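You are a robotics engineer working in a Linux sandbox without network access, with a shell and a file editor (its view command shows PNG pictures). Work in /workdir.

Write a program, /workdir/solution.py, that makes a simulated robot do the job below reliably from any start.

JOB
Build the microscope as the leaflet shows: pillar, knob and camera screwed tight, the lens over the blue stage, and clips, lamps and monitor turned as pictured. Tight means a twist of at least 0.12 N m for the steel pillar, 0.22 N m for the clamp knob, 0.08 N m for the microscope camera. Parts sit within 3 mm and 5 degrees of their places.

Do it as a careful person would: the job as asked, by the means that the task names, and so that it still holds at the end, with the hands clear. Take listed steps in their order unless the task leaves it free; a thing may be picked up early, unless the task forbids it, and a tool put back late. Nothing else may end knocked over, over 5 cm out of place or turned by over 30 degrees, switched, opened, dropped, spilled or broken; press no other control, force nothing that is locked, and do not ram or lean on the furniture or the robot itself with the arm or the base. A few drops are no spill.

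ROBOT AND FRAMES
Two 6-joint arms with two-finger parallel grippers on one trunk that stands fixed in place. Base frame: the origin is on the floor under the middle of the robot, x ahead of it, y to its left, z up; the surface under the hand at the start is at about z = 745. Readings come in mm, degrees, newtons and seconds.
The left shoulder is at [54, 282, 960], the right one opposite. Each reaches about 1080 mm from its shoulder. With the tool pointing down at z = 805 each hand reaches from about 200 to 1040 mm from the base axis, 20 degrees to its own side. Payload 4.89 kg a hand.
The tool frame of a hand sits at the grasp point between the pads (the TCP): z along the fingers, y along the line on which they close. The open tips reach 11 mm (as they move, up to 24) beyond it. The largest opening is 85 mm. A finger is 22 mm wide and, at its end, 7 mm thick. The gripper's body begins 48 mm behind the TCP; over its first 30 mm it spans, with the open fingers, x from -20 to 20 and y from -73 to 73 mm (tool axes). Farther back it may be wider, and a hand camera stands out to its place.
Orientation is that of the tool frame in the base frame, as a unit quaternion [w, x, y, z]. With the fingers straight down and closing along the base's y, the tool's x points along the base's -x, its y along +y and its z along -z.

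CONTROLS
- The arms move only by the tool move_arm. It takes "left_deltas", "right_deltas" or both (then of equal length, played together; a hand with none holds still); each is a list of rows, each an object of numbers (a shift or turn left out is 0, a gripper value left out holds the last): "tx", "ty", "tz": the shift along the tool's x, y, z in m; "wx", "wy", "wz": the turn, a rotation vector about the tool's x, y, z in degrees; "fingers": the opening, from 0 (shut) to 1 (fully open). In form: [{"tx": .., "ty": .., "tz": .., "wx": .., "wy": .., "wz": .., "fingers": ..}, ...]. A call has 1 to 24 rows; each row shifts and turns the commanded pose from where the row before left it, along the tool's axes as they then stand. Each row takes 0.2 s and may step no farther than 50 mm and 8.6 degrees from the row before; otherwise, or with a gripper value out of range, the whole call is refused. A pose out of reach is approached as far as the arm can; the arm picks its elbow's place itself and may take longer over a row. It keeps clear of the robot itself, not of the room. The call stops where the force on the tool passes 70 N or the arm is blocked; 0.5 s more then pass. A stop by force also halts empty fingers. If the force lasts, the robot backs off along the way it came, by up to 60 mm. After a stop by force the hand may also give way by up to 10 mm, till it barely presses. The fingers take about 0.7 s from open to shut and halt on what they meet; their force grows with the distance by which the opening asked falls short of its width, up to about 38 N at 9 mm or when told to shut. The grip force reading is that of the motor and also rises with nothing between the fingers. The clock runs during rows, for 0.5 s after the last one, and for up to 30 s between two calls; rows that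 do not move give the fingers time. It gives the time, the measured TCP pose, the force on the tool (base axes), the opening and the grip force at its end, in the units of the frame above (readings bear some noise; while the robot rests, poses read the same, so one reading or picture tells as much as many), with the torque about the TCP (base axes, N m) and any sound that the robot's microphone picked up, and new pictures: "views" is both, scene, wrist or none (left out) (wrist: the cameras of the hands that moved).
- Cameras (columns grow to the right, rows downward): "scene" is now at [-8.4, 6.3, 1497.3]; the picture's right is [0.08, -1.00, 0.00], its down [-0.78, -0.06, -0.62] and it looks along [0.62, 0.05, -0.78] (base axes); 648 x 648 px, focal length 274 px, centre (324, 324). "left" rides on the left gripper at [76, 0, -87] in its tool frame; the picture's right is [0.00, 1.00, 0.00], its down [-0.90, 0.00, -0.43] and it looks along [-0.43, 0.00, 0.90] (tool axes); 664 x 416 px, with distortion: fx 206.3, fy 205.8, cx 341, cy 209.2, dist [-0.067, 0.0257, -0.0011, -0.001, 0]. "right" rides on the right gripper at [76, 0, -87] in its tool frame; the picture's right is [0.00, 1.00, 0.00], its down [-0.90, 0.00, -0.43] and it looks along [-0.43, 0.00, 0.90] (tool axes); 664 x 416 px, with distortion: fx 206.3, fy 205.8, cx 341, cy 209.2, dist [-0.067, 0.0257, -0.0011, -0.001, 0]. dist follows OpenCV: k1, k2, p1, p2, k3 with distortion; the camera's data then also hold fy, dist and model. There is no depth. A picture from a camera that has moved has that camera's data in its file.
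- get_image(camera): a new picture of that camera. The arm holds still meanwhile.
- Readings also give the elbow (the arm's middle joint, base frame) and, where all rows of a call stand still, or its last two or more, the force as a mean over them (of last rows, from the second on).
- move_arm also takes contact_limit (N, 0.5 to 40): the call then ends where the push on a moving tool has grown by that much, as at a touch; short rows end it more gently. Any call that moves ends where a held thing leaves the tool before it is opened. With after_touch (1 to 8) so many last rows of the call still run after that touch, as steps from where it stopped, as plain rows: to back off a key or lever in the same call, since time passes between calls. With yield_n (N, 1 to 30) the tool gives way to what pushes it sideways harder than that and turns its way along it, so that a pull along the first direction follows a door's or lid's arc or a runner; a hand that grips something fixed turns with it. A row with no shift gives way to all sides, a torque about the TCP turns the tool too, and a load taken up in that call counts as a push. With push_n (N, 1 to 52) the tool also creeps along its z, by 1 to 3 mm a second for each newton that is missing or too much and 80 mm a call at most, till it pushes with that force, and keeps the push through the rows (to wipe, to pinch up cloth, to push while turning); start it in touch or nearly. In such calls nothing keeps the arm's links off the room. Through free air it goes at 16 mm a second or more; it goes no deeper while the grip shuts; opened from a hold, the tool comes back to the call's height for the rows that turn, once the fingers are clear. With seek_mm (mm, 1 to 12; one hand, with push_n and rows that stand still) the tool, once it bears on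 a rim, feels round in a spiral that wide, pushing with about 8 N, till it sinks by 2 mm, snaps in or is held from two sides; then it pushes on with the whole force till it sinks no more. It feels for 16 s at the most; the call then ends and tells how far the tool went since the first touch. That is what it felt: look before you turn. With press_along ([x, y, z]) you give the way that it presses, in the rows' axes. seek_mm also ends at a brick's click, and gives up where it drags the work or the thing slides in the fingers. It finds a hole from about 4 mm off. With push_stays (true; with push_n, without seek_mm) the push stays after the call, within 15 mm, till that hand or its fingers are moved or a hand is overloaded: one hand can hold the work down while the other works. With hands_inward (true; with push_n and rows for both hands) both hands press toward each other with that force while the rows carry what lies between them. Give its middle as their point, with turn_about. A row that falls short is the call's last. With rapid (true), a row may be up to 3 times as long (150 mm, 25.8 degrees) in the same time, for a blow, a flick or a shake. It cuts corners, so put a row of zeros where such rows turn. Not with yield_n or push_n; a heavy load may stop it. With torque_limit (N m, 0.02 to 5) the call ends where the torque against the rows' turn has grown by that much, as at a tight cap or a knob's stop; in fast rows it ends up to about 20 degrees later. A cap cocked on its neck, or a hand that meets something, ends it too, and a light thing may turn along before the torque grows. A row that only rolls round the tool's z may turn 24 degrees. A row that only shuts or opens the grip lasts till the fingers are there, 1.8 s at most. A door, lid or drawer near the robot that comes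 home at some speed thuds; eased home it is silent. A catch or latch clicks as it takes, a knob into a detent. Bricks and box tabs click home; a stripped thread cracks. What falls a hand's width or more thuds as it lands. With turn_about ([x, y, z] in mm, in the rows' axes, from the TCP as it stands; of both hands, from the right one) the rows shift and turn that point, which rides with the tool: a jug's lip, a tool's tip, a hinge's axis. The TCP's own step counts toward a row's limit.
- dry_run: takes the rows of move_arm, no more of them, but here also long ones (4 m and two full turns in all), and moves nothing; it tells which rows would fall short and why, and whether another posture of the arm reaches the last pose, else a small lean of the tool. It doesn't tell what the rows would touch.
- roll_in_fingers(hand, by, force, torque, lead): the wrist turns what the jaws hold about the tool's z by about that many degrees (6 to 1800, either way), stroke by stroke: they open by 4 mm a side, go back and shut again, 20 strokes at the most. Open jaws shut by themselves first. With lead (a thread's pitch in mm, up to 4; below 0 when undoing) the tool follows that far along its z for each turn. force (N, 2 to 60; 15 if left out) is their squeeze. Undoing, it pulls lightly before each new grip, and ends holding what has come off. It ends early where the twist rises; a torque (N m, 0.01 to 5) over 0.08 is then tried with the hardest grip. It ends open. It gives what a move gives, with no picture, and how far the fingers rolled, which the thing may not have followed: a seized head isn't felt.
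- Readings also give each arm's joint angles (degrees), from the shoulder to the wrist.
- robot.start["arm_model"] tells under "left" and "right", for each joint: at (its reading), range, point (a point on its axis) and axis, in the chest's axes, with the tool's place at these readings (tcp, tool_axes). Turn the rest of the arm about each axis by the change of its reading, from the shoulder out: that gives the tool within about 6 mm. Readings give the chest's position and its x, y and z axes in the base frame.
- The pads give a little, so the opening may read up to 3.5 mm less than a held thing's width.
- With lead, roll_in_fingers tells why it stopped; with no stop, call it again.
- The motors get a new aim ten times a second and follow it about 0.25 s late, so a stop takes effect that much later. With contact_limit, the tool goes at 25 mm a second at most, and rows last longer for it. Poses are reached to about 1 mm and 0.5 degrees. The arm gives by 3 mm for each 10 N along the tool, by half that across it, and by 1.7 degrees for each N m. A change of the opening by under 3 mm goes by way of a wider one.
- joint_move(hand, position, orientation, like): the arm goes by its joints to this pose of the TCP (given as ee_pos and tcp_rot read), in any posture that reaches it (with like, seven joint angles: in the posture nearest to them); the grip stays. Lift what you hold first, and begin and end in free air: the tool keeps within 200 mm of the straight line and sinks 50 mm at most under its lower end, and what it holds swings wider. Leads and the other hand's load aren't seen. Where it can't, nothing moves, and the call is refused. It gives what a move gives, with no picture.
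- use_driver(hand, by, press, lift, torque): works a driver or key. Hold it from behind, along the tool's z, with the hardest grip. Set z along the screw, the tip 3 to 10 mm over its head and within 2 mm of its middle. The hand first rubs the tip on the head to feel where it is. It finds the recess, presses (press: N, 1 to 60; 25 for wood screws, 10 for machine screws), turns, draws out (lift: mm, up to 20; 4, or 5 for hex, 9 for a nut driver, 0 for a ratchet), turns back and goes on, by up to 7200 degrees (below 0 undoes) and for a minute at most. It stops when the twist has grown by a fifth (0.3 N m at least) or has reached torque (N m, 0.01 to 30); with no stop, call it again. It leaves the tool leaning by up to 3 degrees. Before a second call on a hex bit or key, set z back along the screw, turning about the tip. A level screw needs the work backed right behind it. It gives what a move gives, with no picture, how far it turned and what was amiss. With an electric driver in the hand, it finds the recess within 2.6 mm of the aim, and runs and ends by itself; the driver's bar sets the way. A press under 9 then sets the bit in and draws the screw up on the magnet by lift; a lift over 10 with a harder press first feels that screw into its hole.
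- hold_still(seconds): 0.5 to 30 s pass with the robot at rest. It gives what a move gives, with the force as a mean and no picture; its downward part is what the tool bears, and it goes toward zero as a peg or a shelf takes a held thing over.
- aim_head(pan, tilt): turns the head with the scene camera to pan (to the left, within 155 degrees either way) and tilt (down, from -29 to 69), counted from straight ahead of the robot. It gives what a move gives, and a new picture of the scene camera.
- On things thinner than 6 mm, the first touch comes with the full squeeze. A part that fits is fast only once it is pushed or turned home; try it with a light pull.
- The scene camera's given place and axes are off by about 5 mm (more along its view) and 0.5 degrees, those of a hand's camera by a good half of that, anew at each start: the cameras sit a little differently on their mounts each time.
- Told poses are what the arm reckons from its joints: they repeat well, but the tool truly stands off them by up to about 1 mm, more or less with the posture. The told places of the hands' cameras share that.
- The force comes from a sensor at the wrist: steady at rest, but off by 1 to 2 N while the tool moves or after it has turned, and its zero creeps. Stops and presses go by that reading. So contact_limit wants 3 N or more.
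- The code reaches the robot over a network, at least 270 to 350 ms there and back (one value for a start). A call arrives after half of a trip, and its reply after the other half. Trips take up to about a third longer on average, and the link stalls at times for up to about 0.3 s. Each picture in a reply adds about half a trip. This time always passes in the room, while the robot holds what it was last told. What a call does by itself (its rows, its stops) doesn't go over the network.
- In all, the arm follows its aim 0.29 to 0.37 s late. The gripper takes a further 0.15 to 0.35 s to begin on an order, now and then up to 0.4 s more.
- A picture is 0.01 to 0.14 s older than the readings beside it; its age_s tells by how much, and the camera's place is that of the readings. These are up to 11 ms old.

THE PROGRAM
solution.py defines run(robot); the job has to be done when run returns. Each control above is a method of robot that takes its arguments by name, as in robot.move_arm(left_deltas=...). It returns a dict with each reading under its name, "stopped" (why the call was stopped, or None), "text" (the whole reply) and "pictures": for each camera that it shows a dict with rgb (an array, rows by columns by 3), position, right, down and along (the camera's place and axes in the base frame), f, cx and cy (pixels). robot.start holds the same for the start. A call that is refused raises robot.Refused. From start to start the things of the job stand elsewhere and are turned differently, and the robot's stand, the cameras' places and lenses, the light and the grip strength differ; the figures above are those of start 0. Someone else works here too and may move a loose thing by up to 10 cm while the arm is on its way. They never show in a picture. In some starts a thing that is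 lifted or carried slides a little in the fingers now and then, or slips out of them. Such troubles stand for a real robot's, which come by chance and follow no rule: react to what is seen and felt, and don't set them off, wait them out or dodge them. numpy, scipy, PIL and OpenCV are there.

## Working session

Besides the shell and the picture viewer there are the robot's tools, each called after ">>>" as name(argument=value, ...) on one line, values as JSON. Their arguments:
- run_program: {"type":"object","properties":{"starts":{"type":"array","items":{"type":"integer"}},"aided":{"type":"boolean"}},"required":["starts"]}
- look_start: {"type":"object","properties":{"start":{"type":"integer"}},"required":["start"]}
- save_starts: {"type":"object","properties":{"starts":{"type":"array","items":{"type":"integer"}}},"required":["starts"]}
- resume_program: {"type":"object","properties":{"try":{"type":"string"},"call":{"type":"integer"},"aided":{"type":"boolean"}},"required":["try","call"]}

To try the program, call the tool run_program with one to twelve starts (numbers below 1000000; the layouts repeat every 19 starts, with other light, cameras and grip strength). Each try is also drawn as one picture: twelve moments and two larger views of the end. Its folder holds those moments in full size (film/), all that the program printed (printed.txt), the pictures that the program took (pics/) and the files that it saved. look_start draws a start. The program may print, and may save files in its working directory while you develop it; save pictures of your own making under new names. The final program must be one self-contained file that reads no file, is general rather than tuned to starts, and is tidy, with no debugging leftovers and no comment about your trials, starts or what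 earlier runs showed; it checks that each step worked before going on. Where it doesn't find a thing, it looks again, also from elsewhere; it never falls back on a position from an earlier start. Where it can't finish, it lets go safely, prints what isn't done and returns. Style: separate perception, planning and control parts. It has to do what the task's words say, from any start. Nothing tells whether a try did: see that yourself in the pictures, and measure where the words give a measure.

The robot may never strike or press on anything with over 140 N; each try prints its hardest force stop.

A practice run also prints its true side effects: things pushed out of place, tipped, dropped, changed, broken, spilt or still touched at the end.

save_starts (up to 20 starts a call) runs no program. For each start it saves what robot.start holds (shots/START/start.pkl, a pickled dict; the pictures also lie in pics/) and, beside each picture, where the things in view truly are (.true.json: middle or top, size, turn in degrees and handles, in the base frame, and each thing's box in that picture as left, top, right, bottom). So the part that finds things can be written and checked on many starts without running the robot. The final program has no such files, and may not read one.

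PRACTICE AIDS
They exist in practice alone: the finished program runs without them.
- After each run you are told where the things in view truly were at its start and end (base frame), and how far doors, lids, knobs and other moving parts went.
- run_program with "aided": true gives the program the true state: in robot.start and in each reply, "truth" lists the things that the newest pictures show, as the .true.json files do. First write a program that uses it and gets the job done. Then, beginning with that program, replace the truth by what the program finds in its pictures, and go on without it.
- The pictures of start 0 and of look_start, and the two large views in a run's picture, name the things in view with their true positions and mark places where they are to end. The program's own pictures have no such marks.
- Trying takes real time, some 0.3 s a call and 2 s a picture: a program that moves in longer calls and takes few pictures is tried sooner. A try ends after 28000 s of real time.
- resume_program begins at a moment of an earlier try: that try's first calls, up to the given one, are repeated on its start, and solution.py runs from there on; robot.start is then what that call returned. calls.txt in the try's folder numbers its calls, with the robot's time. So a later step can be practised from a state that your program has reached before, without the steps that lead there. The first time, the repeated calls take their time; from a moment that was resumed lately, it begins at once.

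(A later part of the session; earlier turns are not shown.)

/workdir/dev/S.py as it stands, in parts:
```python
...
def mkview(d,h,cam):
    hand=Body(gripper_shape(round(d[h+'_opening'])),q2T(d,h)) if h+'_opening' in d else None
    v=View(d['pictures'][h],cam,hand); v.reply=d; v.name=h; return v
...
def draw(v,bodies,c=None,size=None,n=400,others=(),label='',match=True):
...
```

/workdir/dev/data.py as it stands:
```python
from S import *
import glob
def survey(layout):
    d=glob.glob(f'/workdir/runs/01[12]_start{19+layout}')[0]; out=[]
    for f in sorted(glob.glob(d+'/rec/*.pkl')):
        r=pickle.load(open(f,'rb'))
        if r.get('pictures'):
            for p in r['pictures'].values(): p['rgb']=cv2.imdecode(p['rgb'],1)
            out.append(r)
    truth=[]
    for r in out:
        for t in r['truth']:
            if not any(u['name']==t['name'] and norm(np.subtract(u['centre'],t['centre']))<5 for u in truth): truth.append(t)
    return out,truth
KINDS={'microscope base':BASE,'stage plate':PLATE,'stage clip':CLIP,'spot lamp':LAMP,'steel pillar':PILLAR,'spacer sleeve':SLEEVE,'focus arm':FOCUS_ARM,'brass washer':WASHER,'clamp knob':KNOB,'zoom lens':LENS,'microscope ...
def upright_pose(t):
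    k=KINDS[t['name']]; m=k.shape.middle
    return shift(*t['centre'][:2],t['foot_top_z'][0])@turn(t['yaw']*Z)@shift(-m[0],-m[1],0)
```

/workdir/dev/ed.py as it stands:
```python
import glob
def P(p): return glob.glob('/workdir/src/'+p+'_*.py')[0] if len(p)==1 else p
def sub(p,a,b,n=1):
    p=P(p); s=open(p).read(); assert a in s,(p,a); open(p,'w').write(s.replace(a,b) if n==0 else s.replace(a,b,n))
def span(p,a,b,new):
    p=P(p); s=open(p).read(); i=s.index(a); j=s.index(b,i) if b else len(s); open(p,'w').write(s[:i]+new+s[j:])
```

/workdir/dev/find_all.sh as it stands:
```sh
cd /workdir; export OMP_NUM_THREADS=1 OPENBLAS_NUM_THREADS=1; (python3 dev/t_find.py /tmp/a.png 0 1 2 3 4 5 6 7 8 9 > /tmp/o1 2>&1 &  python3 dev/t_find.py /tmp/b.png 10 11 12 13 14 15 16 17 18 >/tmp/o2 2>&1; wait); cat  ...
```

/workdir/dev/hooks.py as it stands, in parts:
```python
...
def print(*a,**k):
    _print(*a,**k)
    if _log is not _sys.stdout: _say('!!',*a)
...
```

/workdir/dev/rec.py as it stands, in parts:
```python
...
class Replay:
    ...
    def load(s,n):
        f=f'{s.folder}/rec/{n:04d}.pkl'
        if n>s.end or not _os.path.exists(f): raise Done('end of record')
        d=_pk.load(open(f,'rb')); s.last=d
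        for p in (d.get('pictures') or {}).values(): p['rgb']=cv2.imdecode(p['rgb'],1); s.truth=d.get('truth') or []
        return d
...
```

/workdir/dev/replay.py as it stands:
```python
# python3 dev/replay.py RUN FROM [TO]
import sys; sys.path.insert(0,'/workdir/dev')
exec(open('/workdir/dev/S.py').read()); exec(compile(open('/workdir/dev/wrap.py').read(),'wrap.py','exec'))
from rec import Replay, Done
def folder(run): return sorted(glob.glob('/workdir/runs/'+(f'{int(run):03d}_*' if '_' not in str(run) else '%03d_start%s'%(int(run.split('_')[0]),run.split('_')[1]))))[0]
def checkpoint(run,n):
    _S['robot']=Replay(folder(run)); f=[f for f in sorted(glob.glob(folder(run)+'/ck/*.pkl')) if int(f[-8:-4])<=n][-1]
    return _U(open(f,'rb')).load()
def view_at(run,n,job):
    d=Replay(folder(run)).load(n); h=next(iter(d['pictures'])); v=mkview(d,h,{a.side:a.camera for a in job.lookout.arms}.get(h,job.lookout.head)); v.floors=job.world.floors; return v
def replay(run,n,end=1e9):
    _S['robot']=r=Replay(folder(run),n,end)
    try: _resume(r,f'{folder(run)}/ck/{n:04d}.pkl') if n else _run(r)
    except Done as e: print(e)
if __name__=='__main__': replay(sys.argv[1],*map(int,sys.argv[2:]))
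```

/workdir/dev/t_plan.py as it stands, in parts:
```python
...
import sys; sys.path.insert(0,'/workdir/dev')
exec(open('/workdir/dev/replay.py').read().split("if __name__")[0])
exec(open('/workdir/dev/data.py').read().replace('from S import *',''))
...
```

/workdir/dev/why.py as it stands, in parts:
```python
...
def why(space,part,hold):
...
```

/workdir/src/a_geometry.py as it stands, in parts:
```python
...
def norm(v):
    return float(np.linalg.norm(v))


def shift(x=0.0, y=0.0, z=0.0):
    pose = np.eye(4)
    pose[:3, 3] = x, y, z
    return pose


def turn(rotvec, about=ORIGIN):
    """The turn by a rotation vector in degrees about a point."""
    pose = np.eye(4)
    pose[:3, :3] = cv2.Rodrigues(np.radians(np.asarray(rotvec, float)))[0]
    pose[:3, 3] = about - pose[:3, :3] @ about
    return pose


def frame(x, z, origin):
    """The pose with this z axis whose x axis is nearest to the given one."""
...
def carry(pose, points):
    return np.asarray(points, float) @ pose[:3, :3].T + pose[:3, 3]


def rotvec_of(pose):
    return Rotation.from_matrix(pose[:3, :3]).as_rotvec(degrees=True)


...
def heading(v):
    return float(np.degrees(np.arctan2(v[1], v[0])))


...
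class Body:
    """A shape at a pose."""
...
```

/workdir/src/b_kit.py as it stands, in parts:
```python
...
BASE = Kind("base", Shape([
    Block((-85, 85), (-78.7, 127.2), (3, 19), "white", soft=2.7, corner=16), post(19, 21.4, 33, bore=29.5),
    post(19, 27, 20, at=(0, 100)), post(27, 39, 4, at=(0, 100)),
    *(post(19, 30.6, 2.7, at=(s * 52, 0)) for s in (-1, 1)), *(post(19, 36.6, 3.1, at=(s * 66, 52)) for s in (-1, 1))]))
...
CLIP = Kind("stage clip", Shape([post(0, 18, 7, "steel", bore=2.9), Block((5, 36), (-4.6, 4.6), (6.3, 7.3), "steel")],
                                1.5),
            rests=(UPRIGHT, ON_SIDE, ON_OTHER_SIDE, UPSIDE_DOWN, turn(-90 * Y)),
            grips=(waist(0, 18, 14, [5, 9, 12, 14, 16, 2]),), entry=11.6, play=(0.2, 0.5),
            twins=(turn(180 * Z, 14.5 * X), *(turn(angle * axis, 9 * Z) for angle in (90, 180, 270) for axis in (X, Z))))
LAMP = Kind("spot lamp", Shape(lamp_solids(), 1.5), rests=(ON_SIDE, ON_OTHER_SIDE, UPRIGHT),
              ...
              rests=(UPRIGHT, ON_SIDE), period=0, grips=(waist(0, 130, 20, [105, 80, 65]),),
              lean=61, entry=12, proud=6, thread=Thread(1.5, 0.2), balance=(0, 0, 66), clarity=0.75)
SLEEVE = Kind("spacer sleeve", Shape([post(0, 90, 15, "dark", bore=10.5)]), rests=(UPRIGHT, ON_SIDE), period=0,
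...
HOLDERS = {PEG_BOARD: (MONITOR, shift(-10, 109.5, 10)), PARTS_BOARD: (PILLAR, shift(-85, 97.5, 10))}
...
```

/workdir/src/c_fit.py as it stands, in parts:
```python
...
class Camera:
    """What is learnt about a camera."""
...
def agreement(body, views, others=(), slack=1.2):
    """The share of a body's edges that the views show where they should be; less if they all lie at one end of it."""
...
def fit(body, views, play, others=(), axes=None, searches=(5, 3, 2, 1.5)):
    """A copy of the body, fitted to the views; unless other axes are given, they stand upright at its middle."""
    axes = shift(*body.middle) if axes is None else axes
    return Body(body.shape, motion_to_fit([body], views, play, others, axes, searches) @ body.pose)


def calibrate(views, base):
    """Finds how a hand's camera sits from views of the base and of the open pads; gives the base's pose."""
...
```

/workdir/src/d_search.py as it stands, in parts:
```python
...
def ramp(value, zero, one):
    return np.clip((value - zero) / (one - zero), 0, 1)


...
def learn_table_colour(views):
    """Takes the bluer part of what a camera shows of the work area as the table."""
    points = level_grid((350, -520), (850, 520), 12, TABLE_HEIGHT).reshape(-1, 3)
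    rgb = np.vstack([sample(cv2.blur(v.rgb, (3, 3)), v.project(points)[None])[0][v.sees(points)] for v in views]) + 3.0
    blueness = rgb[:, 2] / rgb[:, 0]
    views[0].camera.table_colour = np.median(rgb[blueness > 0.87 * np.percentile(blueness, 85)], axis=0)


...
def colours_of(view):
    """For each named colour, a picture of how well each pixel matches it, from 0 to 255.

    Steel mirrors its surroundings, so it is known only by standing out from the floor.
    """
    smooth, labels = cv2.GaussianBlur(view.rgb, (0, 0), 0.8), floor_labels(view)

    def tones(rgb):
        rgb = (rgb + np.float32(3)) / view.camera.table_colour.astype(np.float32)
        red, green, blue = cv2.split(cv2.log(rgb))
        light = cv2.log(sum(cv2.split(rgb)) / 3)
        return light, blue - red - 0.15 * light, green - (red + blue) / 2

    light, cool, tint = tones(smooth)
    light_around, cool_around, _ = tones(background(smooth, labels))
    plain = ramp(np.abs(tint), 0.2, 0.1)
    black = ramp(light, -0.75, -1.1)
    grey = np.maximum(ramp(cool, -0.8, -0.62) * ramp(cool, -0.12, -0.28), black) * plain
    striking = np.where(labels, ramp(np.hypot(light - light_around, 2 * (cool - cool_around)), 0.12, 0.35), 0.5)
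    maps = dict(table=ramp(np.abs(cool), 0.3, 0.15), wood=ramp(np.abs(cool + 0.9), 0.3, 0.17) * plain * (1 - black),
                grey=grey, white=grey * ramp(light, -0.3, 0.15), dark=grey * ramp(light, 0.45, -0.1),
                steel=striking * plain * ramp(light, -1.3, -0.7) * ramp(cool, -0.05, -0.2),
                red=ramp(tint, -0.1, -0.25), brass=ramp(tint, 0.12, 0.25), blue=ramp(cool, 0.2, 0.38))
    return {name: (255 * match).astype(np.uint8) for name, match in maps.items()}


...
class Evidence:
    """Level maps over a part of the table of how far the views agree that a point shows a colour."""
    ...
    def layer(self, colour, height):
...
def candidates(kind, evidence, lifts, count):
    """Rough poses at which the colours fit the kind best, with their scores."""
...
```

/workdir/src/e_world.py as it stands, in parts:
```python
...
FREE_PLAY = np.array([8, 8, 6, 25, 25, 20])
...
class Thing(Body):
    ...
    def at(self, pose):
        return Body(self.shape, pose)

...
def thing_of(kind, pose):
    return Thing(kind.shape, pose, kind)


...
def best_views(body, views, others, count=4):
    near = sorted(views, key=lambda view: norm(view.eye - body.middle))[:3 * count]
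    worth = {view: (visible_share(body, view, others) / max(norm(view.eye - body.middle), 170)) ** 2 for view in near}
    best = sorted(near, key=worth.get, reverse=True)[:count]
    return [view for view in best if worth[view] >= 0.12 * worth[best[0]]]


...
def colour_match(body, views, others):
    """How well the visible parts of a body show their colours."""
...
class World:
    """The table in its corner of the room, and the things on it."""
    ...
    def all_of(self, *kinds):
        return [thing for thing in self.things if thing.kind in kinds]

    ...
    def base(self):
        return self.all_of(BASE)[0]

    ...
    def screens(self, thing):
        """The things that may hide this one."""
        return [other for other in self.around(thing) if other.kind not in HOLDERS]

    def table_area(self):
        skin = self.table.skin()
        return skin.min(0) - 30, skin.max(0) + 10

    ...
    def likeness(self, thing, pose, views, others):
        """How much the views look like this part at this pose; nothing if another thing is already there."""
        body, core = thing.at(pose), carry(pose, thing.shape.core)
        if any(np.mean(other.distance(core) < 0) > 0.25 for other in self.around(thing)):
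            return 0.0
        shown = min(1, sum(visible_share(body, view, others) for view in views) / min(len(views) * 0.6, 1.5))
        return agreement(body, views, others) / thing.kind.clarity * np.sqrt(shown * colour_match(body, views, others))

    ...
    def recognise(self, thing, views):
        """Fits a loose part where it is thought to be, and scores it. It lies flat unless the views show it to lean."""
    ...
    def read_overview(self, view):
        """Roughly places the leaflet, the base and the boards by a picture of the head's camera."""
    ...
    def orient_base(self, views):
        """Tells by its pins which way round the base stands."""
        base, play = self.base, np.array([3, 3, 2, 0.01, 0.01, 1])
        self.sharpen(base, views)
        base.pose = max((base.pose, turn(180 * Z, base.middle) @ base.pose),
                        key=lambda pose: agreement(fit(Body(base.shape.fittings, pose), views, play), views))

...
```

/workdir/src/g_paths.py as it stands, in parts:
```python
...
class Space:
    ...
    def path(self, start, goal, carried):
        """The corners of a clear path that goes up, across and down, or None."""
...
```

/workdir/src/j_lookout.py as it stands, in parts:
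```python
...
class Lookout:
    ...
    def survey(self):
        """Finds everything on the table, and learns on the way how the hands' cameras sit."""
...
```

```bash
cd /workdir && cat > /tmp/d3.py <<'EOF'
import sys; sys.argv=['x']; sys.path.insert(0,'/workdir/dev')
exec(open('/workdir/dev/t_find.py').read().split("if __name__")[0])
for s in (16,15,8):
    R,T=survey(s); v=mkview(R[1],'scene',Camera()); W=World(v); W.read_overview(v)
    C={h:Camera() for h in ('left','right')}; V=[mkview(r,h,C[h]) for r in R[2:] for h in r['pictures']]
    for v in V: v.floors=W.floors
    for h in C:
        U=[v for v in V if v.name==h]; learn_table_colour(U)
        if h=='left':
            W.orient_base(U[-3:]); print([round(agreement(fit(Body(BASE.shape.fittings, p), U[-3:], np.array([3, 3, 2, 0.01, 0.01, 1])), U[-3:]),2) for p in (W.base.pose,turn(180*Z,W.base.middle)@W.base.pose)])
        P=calibrate(U[-4:],W.base)
        print(s,h,P[:3,3],heading(P[:3,0]),C[h].offset[:3,3],rotvec_of(C[h].offset),agreement(W.base.at(P),U[-4:]),[t for t in T if t['name'].endswith('base')][0]['yaw'])
        if h=='left': W.base.pose=shift(z=745-P[2,3])@P
EOF
export OMP_NUM_THREADS=1; python3 /tmp/d3.py
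```

```text
[np.float64(0.47), np.float64(0.11)]
16 left [646.94   1.39 742.45] 87.83545941390408 [-0.91 -1.51  1.8 ] [ 0.1  0.1 -0.4] 0.6887003697769347 88.0
16 right [647.05   2.11 744.47] 87.55199916923885 [-0.03 -0.5   0.58] [ 0.03 -0.46  0.31] 0.7132890395922203 88.0
[np.float64(0.27), np.float64(0.13)]
15 left [564.51 -26.64 741.92] -84.7963444922743 [ 0.54 -2.89 -2.68] [0.41 0.2  0.38] 0.6879834269404123 -85.0
15 right [565.11 -27.47 745.11] -85.00428164377078 [ 1.45 -1.78 -0.36] [ 0.03 -0.24  0.37] 0.7028121140627627 -85.0
[np.float64(0.31), np.float64(0.11)]
8 left [559.95 -16.11 741.85] -96.07769791735055 [2.42 2.04 0.77] [0.25 0.12 0.  ] 0.7192101535511345 -96.0
8 right [559.57 -16.24 745.01] -96.44977137800878 [2.4  1.98 6.74] [0.24 0.11 0.25] 0.7003121681782108 -96.0
```

View /tmp/b.png

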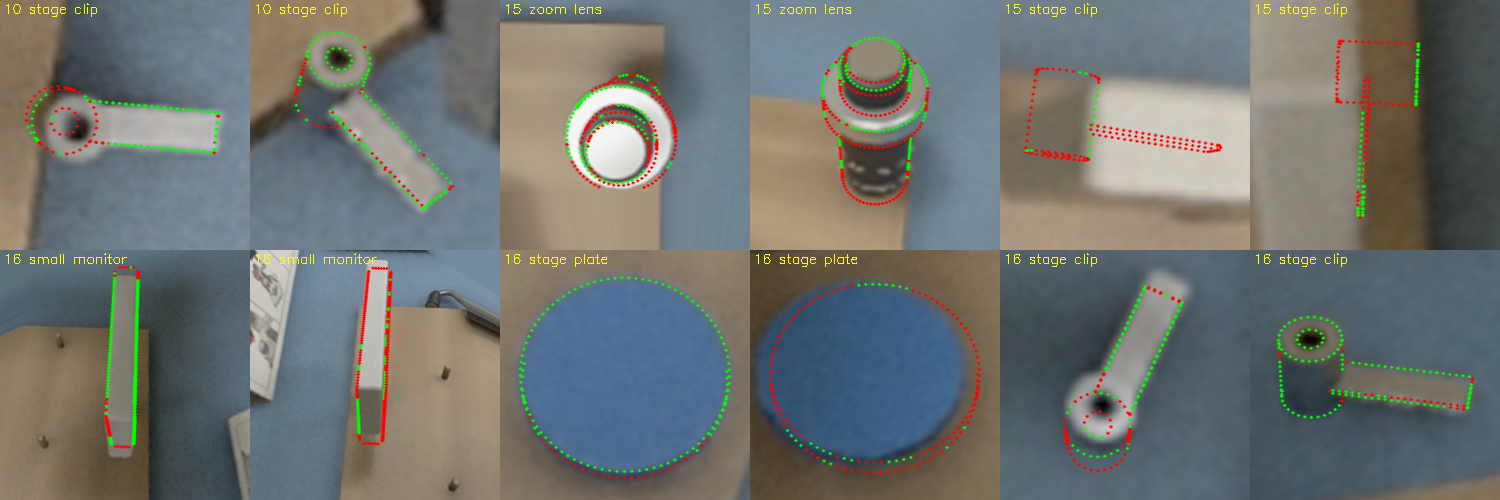

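```bash
cd /workdir && python3 - <<'EOF'
import sys; sys.path.insert(0,'/workdir/dev')
from ed import *
sub('b','clarity=0.75','clarity=0.8')
sub('b','entry=11.6, play=(0.2, 0.5),','entry=11.6, play=(0.2, 0.5), clarity=1.2,')
EOF
cat > dev/R.py <<'EOF'
# usage: exec(open('/workdir/dev/R.py').read())
import sys,os,time
ARGS=sys.argv[1:]; sys.argv=['x']
exec(open('/workdir/dev/replay.py').read().split("if __name__")[0]); exec(open('/workdir/dev/why.py').read())
cv2.setNumThreads(1)
def pics_of(run,a=0,b=1e9): return [n for f in sorted(glob.glob(folder(run)+'/rec/*.pkl')) for n in [int(f[-8:-4])] if a<=n<=b and os.path.getsize(f)>6e4]
def cks_of(run): return [int(f[-8:-4]) for f in sorted(glob.glob(folder(run)+'/ck/*.pkl'))]
def truth_of(run,N):
    T=[]
    for n in N:
        for t in pickle.load(open(f'{folder(run)}/rec/{n:04d}.pkl','rb')).get('truth') or []:
            if not any(u['name']==t['name'] and norm(np.subtract(u['centre'],t['centre']))<5 for u in T): T.append(t)
    return T
def survey_of(run):
    n=cks_of(run)[0]; job=checkpoint(run,n); N=pics_of(run,1,n)[1:15]
    return job,[view_at(run,k,job) for k in N],truth_of(run,N)
def show(ims,cols=4,f='/tmp/a.png'): cv2.imwrite(f,mosaic(ims,cols))
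EOF
cat > /tmp/d4.py <<'EOF'
exec(open('/workdir/dev/R.py').read())
job,V,T=survey_of('14_46'); W=job.world
W.things.remove(min(W.all_of(CLIP),key=lambda t:t.score))
known = [Body(t.shape.fittings, t.pose) if t in W.floors else t for t in W.things]
E=Evidence(V,*W.table_area(),2.5,known)
ims=[]
for r,p in candidates(CLIP,E,(0,10,19),12):
    t=W.recognise(thing_of(CLIP,p),V); print('%.2f'%r,carry(p,CLIP.shape.middle),'%.2f'%t.score,t.middle)
    ims.append(draw(best_views(t,V,[])[0],[t],n=200,size=80))
show(ims,6)
L=E.layer('steel',10); cv2.imwrite('/tmp/b.png',cv2.resize(L[::-1,::-1],None,fx=2,fy=2))
EOF
export OMP_NUM_THREADS=1; python3 /tmp/d4.py
```

```text
0.73 [524.8 272.9 773. ] 0.29 [522.7 272.1 764.1]
0.70 [ 614.8 -292.1  773. ] 0.39 [ 614.8 -288.9  763.3]
0.67 [524.8 275.4 754. ] 0.29 [522.7 272.  764.1]
0.66 [ 614.8 -294.6  773. ] 0.33 [ 616.5 -287.9  761.8]
0.66 [547.3  87.9 766.5] 0.28 [546.9  89.8 766.5]
0.64 [527.3 280.4 762. ] 0.13 [528.6 283.  762.4]
0.64 [527.3 270.4 752. ] 0.29 [522.6 271.9 764.1]
0.64 [544.8  97.9 754. ] 0.14 [543.6 101.2 750.7]
0.63 [522.3 247.9 773. ] 0.29 [522.7 272.2 764.1]
0.62 [547.3  85.4 754. ] 0.13 [546.2  85.  766.7]
0.61 [524.8 260.4 773. ] 0.28 [522.6 268.4 764. ]
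0.61 [522.3 247.9 773. ] 0.24 [521.7 252.9 764. ]
```

View /tmp/b.png

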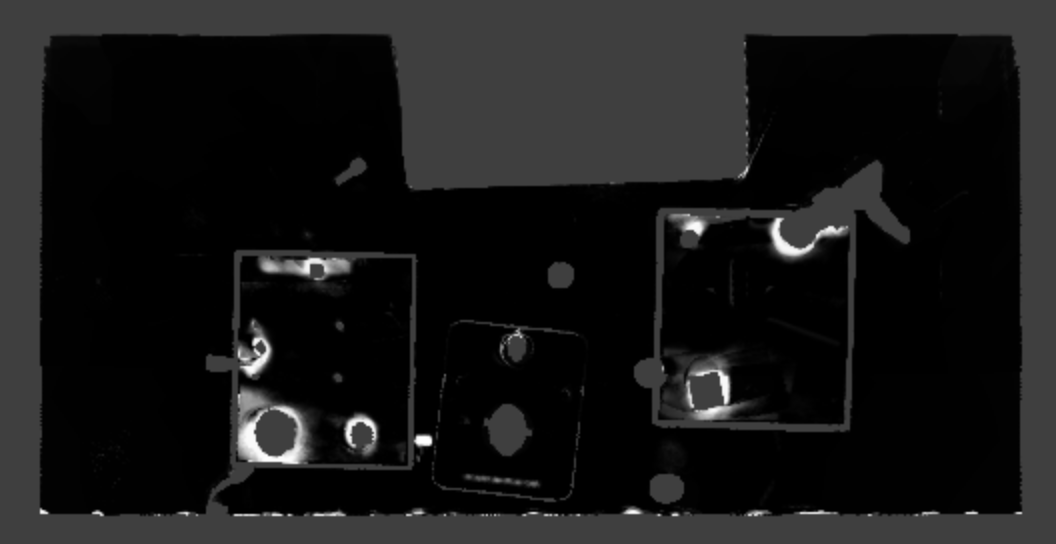

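```bash
cd /workdir && python3 - <<'EOF'
import sys; sys.path.insert(0,'/workdir/dev')
from ed import *
span('d','    maps = dict(table=','    return {name:','''    wood = ramp(np.abs(cool + 0.9), 0.3, 0.17) * plain * (1 - black)
    bare_board = wood * np.isin(labels, [n for n, floor in enumerate(view.floors, 1) if floor.kind in HOLDERS])
    maps = dict(table=ramp(np.abs(cool), 0.3, 0.15), wood=wood,
                grey=grey, white=grey * ramp(light, -0.3, 0.15), dark=grey * ramp(light, 0.45, -0.1),
                steel=striking * plain * ramp(light, -1.3, -0.7) * ramp(cool, -0.05, -0.2) * (1 - 0.7 * bare_board),
                red=ramp(tint, -0.1, -0.25), brass=ramp(tint, 0.12, 0.25), blue=ramp(cool, 0.2, 0.38))
''')
EOF
export OMP_NUM_THREADS=1; python3 /tmp/d4.py; python3 -c "
import cv2,numpy as np
a,b=cv2.imread('/tmp/a.png'),cv2.imread('/tmp/b.png'); b=cv2.resize(b,(a.shape[1],b.shape[0]*a.shape[1]//b.shape[1])); cv2.imwrite('/tmp/a.png',np.vstack([a,b]))"
```

```text
0.66 [547.3  87.9 766.5] 0.28 [546.9  89.8 766.5]
0.63 [544.8  97.9 754. ] 0.14 [543.6 101.2 750.7]
0.63 [547.3  85.4 754. ] 0.13 [546.2  85.  766.7]
0.61 [549.8  75.4 754. ] 0.17 [550.5  77.8 752.9]
0.45 [ 454.8 -402.1  754. ] 0.12 [ 456.1 -400.4  754. ]
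0.41 [ 454.8 -187.1  754. ] 0.13 [ 454.2 -189.1  753.9]
0.40 [ 459.8 -172.1  766.5] 0.09 [ 455.  -175.3  766.6]
0.39 [ 447.3 -167.1  754. ] 0.09 [ 448.6 -165.7  754. ]
0.37 [ 452.3 -419.6  754. ] 0.12 [ 450.5 -423.   754. ]
0.37 [ 454.8 -392.1  771. ] 0.07 [ 454.6 -387.5  752. ]
0.35 [ 447.3 -399.6  754. ] 0.07 [ 446.7 -398.7  754. ]
0.35 [ 464.8 -179.6  754. ] 0.09 [ 465.  -180.5  754. ]
```

View /tmp/a.png

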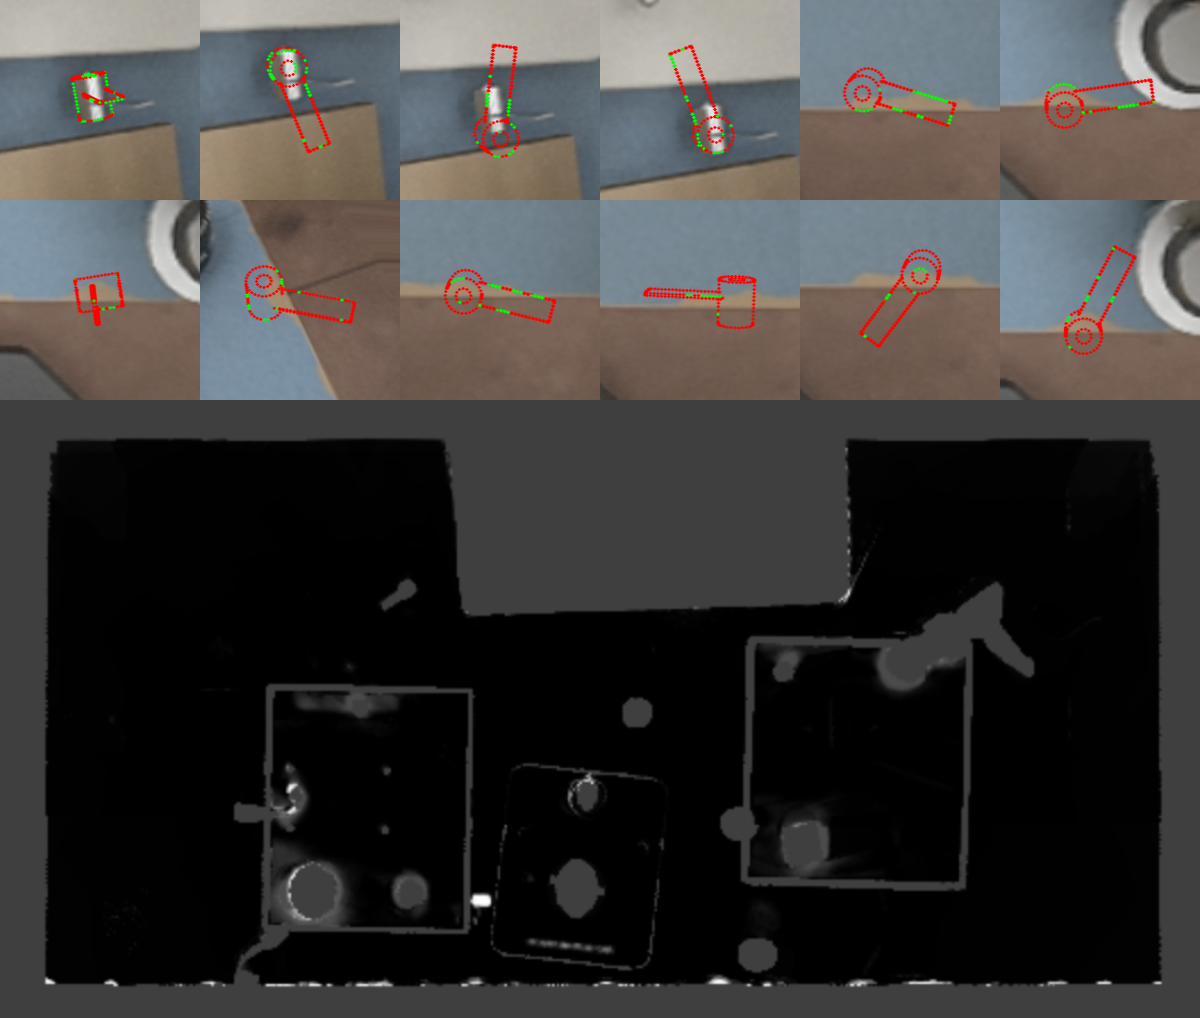

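```bash
cd /workdir && python3 - <<'EOF'
import sys; sys.path.insert(0,'/workdir/dev')
from ed import *
sub('b','''*(turn(angle * axis, 9 * Z) for angle in (90, 180, 270) for axis in (X, Z))))''','''*(turn(angle * X, 9 * Z) for angle in (90, 180, 270)),
                   *(turn(angle * Z) for angle in (-50, -25, 25, 50))))''')
EOF
export OMP_NUM_THREADS=1; python3 /tmp/d4.py | head -3; grep -n "####" runs/014_start50/replies.txt | sed -n '246,256p'; grep -A25 "#### 252 " runs/014_start50/replies.txt | cut -c1-400
```

```text
0.66 [547.3  87.9 766.5] 0.28 [546.9  89.8 766.5]
0.63 [544.8  97.9 754. ] 0.14 [543.6 101.2 750.7]
0.63 [547.3  85.4 754. ] 0.13 [546.2  85.  766.7]
5253:#### 245 move_arm {'left_deltas': '24 rows'}
5275:#### 246 move_arm {'left_deltas': '2 rows'}
5297:#### 247 move_arm {'left_deltas': '1 rows', 'views': 'wrist'}
5321:#### 248 move_arm {'left_deltas': '6 rows'}
5343:#### 249 move_arm {'left_deltas': '13 rows', 'contact_limit': 5.0}
5365:#### 250 move_arm {'left_deltas': '8 rows', 'contact_limit': 4}
5387:#### 251 roll_in_fingers {'hand': 'left', 'by': 720, 'force': 30, 'torque': 0.2, 'lead': 1.5}
5412:#### 252 roll_in_fingers {'hand': 'left', 'by': 720, 'force': 30, 'torque': 0.2, 'lead': 1.5}
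5438:#### 253 move_arm {'left_deltas': '12 rows'}
5460:#### 254 move_arm {'left_deltas': '13 rows'}
5482:#### 255 move_arm {'left_deltas': '1 rows', 'views': 'wrist'}
#### 252 roll_in_fingers {'hand': 'left', 'by': 720, 'force': 30, 'torque': 0.2, 'lead': 1.5}
clock: 864.7
left_ee_pos: [505.4, 115.9, 902.5]
left_tcp_rot: [0.0, 0.616, 0.788, -0.004]
left_wrist_force: [3.5, 0.8, -1.0]
left_mean force: [3.64, 1.13, -0.93]
left_torque: [-0.07, 0.48, -0.07]
left_opening: 31.2
left_grasp_force: 0.0
left_joint angles: [19.7, 14.1, 0.0, 111.4, 125.3, 89.6, -56.3]
left_elbow: [155.1, 377.9, 1371.9]
right_ee_pos: [410.9, -344.5, 1044.6]
right_tcp_rot: [0.001, -0.001, 1.0, -0.003]
right_wrist_force: [-2.2, -1.5, -1.4]
right_mean force: [-1.93, -1.6, -1.66]
right_torque: [0.21, -0.32, -0.02]
right_opening: 32.0
right_grasp_force: 0.1
right_joint angles: [-9.6, -21.1, 0.0, 121.4, 100.5, 90.3, -9.7]
right_elbow: [-89.2, -387.9, 1357.0]
chest position: [-0.1, 0.2, 960.1]
chest axes: [[1.0, 0.0, 0.0], [0.0, 1.0, 0.0], [0.0, 0.0, 1.0]]
head pan, tilt: [5.1, 52.0]
fingers rolled: 666.0
strokes: 6
stopped: the twist at the wrist rose to the torque asked for
```

View /workdir/runs/014_start50/film.png

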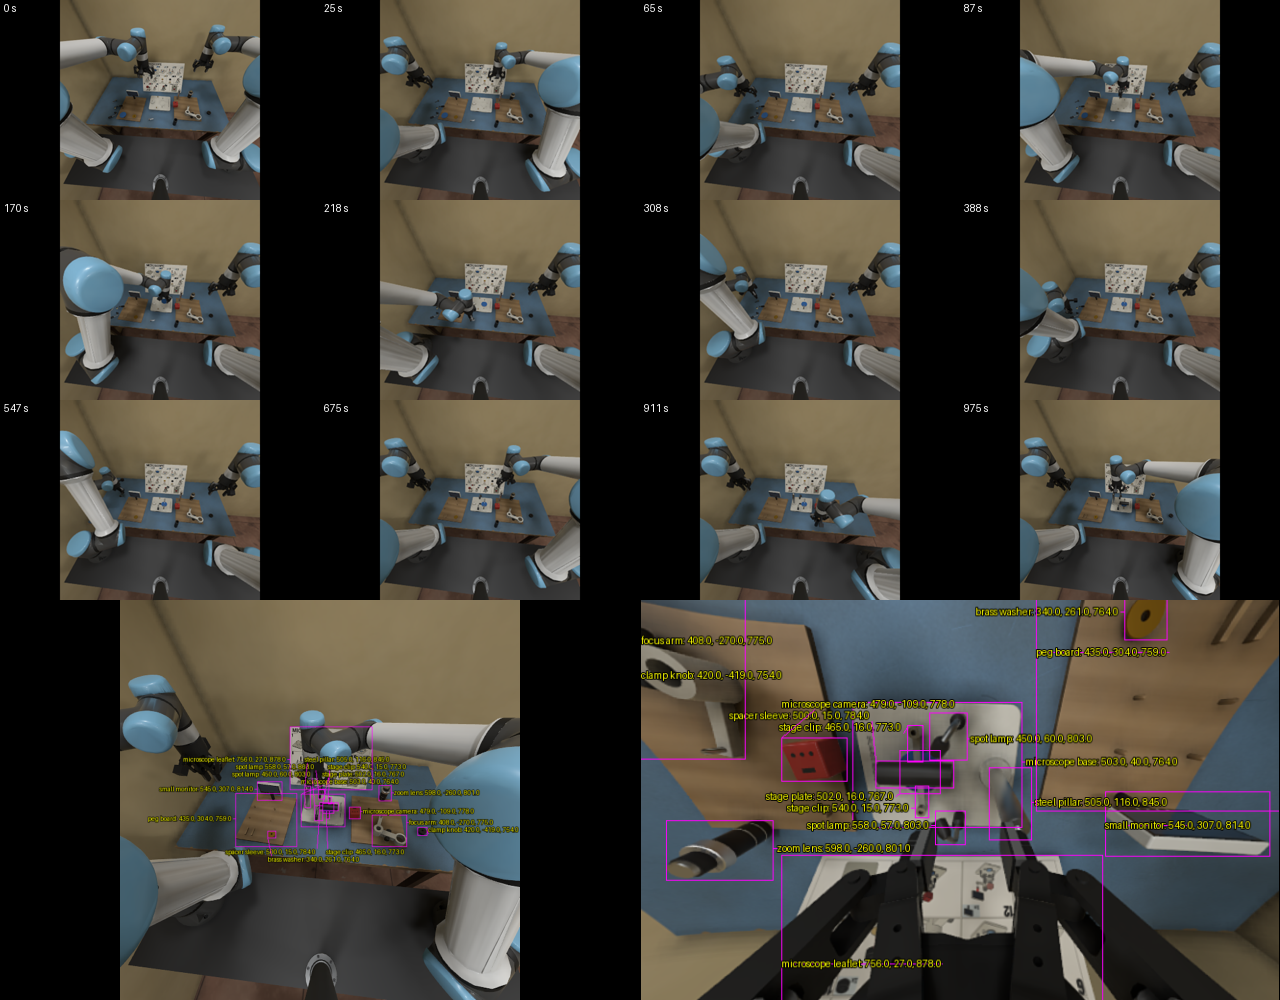

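```bash
cd /workdir && cat > /tmp/d5.py <<'EOF'
exec(open('/workdir/dev/R.py').read())
job,V,T=survey_of('14_46'); W=job.world
W.things.remove(min(W.all_of(CLIP),key=lambda t:t.score))
ims=[]
for zs in (1,-1):
    p=frame([-0.44,0,0.9],zs*Y,[548.4,89-9*zs,752]); t=thing_of(CLIP,p); U=best_views(t,V,W.screens(t))
    b=fit(t,U,FREE_PLAY,W.screens(t)); print(agreement(b,U,W.screens(t)),W.likeness(t,b.pose,U,W.screens(t)),colour_match(b,U,W.screens(t)),b.pose)
    ims+=[draw(v,[b],n=250,size=70) for v in U]
show(ims,4)
EOF
export OMP_NUM_THREADS=1; python3 /tmp/d5.py
```

```text
0.383970277341064 0.25659347653789877 0.6430703692703831 [[ -0.4   0.9   0.1 546.7]
 [  0.1  -0.    1.   80.9]
 [  0.9   0.4  -0.1 753.6]
 [  0.    0.    0.    1. ]]
0.4256402898623018 0.2845654363740607 0.6436374857692767 [[ -0.4  -0.9  -0.  547.4]
 [ -0.    0.   -1.   98.6]
 [  0.9  -0.4  -0.  753.6]
 [  0.    0.    0.    1. ]]
```

View /tmp/a.png

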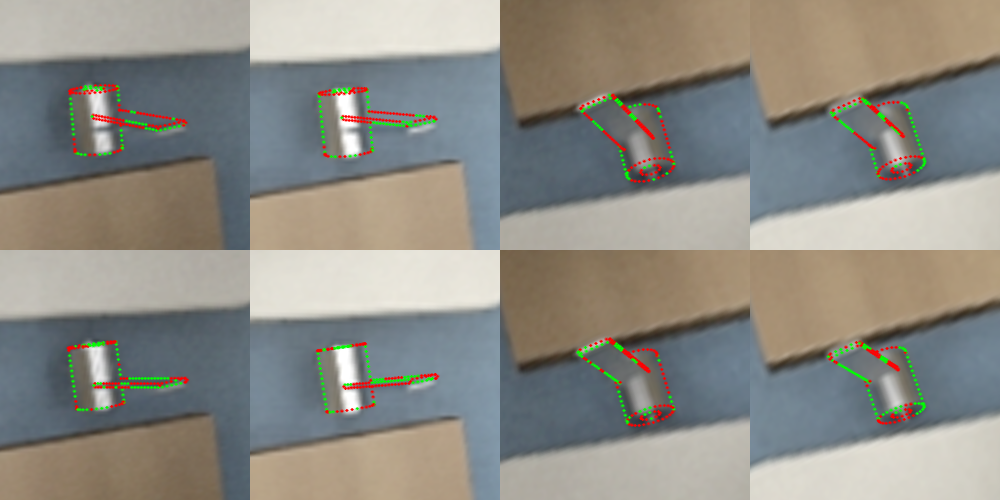

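```bash
cd /workdir && cat > /tmp/d5.py <<'EOF'
exec(open('/workdir/dev/R.py').read())
for n in pics_of('14_46'):
    for t in pickle.load(open(f'{folder("14_46")}/rec/{n:04d}.pkl','rb')).get('truth') or []:
        if t['name']=='stage clip' and t['tilt']>50: print(n,t['centre'],t['foot_top_z'],t['yaw'],end='; ')
job=checkpoint('14_46',97); W=job.world
W.things.remove(min(W.all_of(CLIP),key=lambda t:t.score))
V=[view_at('14_46',n,job) for n in pics_of('14_46',40)]
ims=[]
for zs in (-1,):
    p=frame([-0.44,0,0.9],zs*Y,[548.4,89-9*zs,752]); t=thing_of(CLIP,p); U=best_views(t,V,W.screens(t),6)
    b=fit(t,U,FREE_PLAY,W.screens(t)); print(agreement(b,U,W.screens(t)),W.likeness(t,b.pose,U,W.screens(t)),colour_match(b,U,W.screens(t)),b.pose)
    ims+=[draw(v,[b],n=330,size=60) for v in U]
show(ims,3)
EOF
export OMP_NUM_THREADS=1; python3 /tmp/d5.py
```

```text
0 [542.0, 89.0, 765.0] [742.0, 787.0] 179.0; 3 [542.0, 89.0, 765.0] [742.0, 787.0] 179.0; 5 [542.0, 89.0, 765.0] [742.0, 787.0] 179.0; 7 [542.0, 89.0, 765.0] [742.0, 787.0] 179.0; 9 [542.0, 89.0, 765.0] [742.0, 787.0] 179.0; 11 [542.0, 89.0, 765.0] [742.0, 787.0] 179.0; 14 [542.0, 89.0, 765.0] [742.0, 787.0] 179.0; 16 [542.0, 89.0, 765.0] [742.0, 787.0] 179.0; 18 [542.0, 89.0, 765.0] [742.0, 787.0] 179.0; 22 [542.0, 89.0, 765.0] [742.0, 787.0] 179.0; 24 [542.0, 89.0, 765.0] [742.0, 787.0] 179.0; 26 [542.0, 89.0, 765.0] [742.0, 787.0] 179.0; 28 [542.0, 89.0, 765.0] [742.0, 787.0] 179.0; 31 [542.0, 89.0, 765.0] [742.0, 787.0] 179.0; 33 [542.0, 89.0, 765.0] [742.0, 787.0] 179.0; 35 [542.0, 89.0, 765.0] [742.0, 787.0] 179.0; 37 [542.0, 89.0, 765.0] [742.0, 787.0] 179.0; 42 [542.0, 89.0, 765.0] [742.0, 787.0] 179.0; 50 [542.0, 89.0, 765.0] [742.0, 787.0] 179.0; 52 [542.0, 89.0, 765.0] [742.0, 787.0] 179.0; 58 [542.0, 89.0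, 765.0] [742.0, 787.0] 179.0; 61 [542.0, 89.0, 765.0] [742.0, 787.0] 179.0; 64 [542.0, 89.0, 765.0] [742.0, 787.0] 179.0; 70 [542.0, 89.0, 765.0] [742.0, 787.0] 179.0; 79 [542.0, 89.0, 765.0] [742.0, 787.0] 179.0; 81 [542.0, 89.0, 765.0] [742.0, 787.0] 179.0; 87 [542.0, 89.0, 765.0] [742.0, 787.0] 179.0; 90 [542.0, 89.0, 765.0] [742.0, 787.0] 179.0; 94 [542.0, 89.0, 765.0] [742.0, 787.0] 179.0; 97 [542.0, 89.0, 765.0] [742.0, 787.0] 179.0; 0.5231556144892229 0.38564709548509657 0.7824936838388218 [[ -0.4  -0.9  -0.  547.6]
 [ -0.    0.   -1.   98.9]
 [  0.9  -0.4  -0.  751.6]
 [  0.    0.    0.    1. ]]
```

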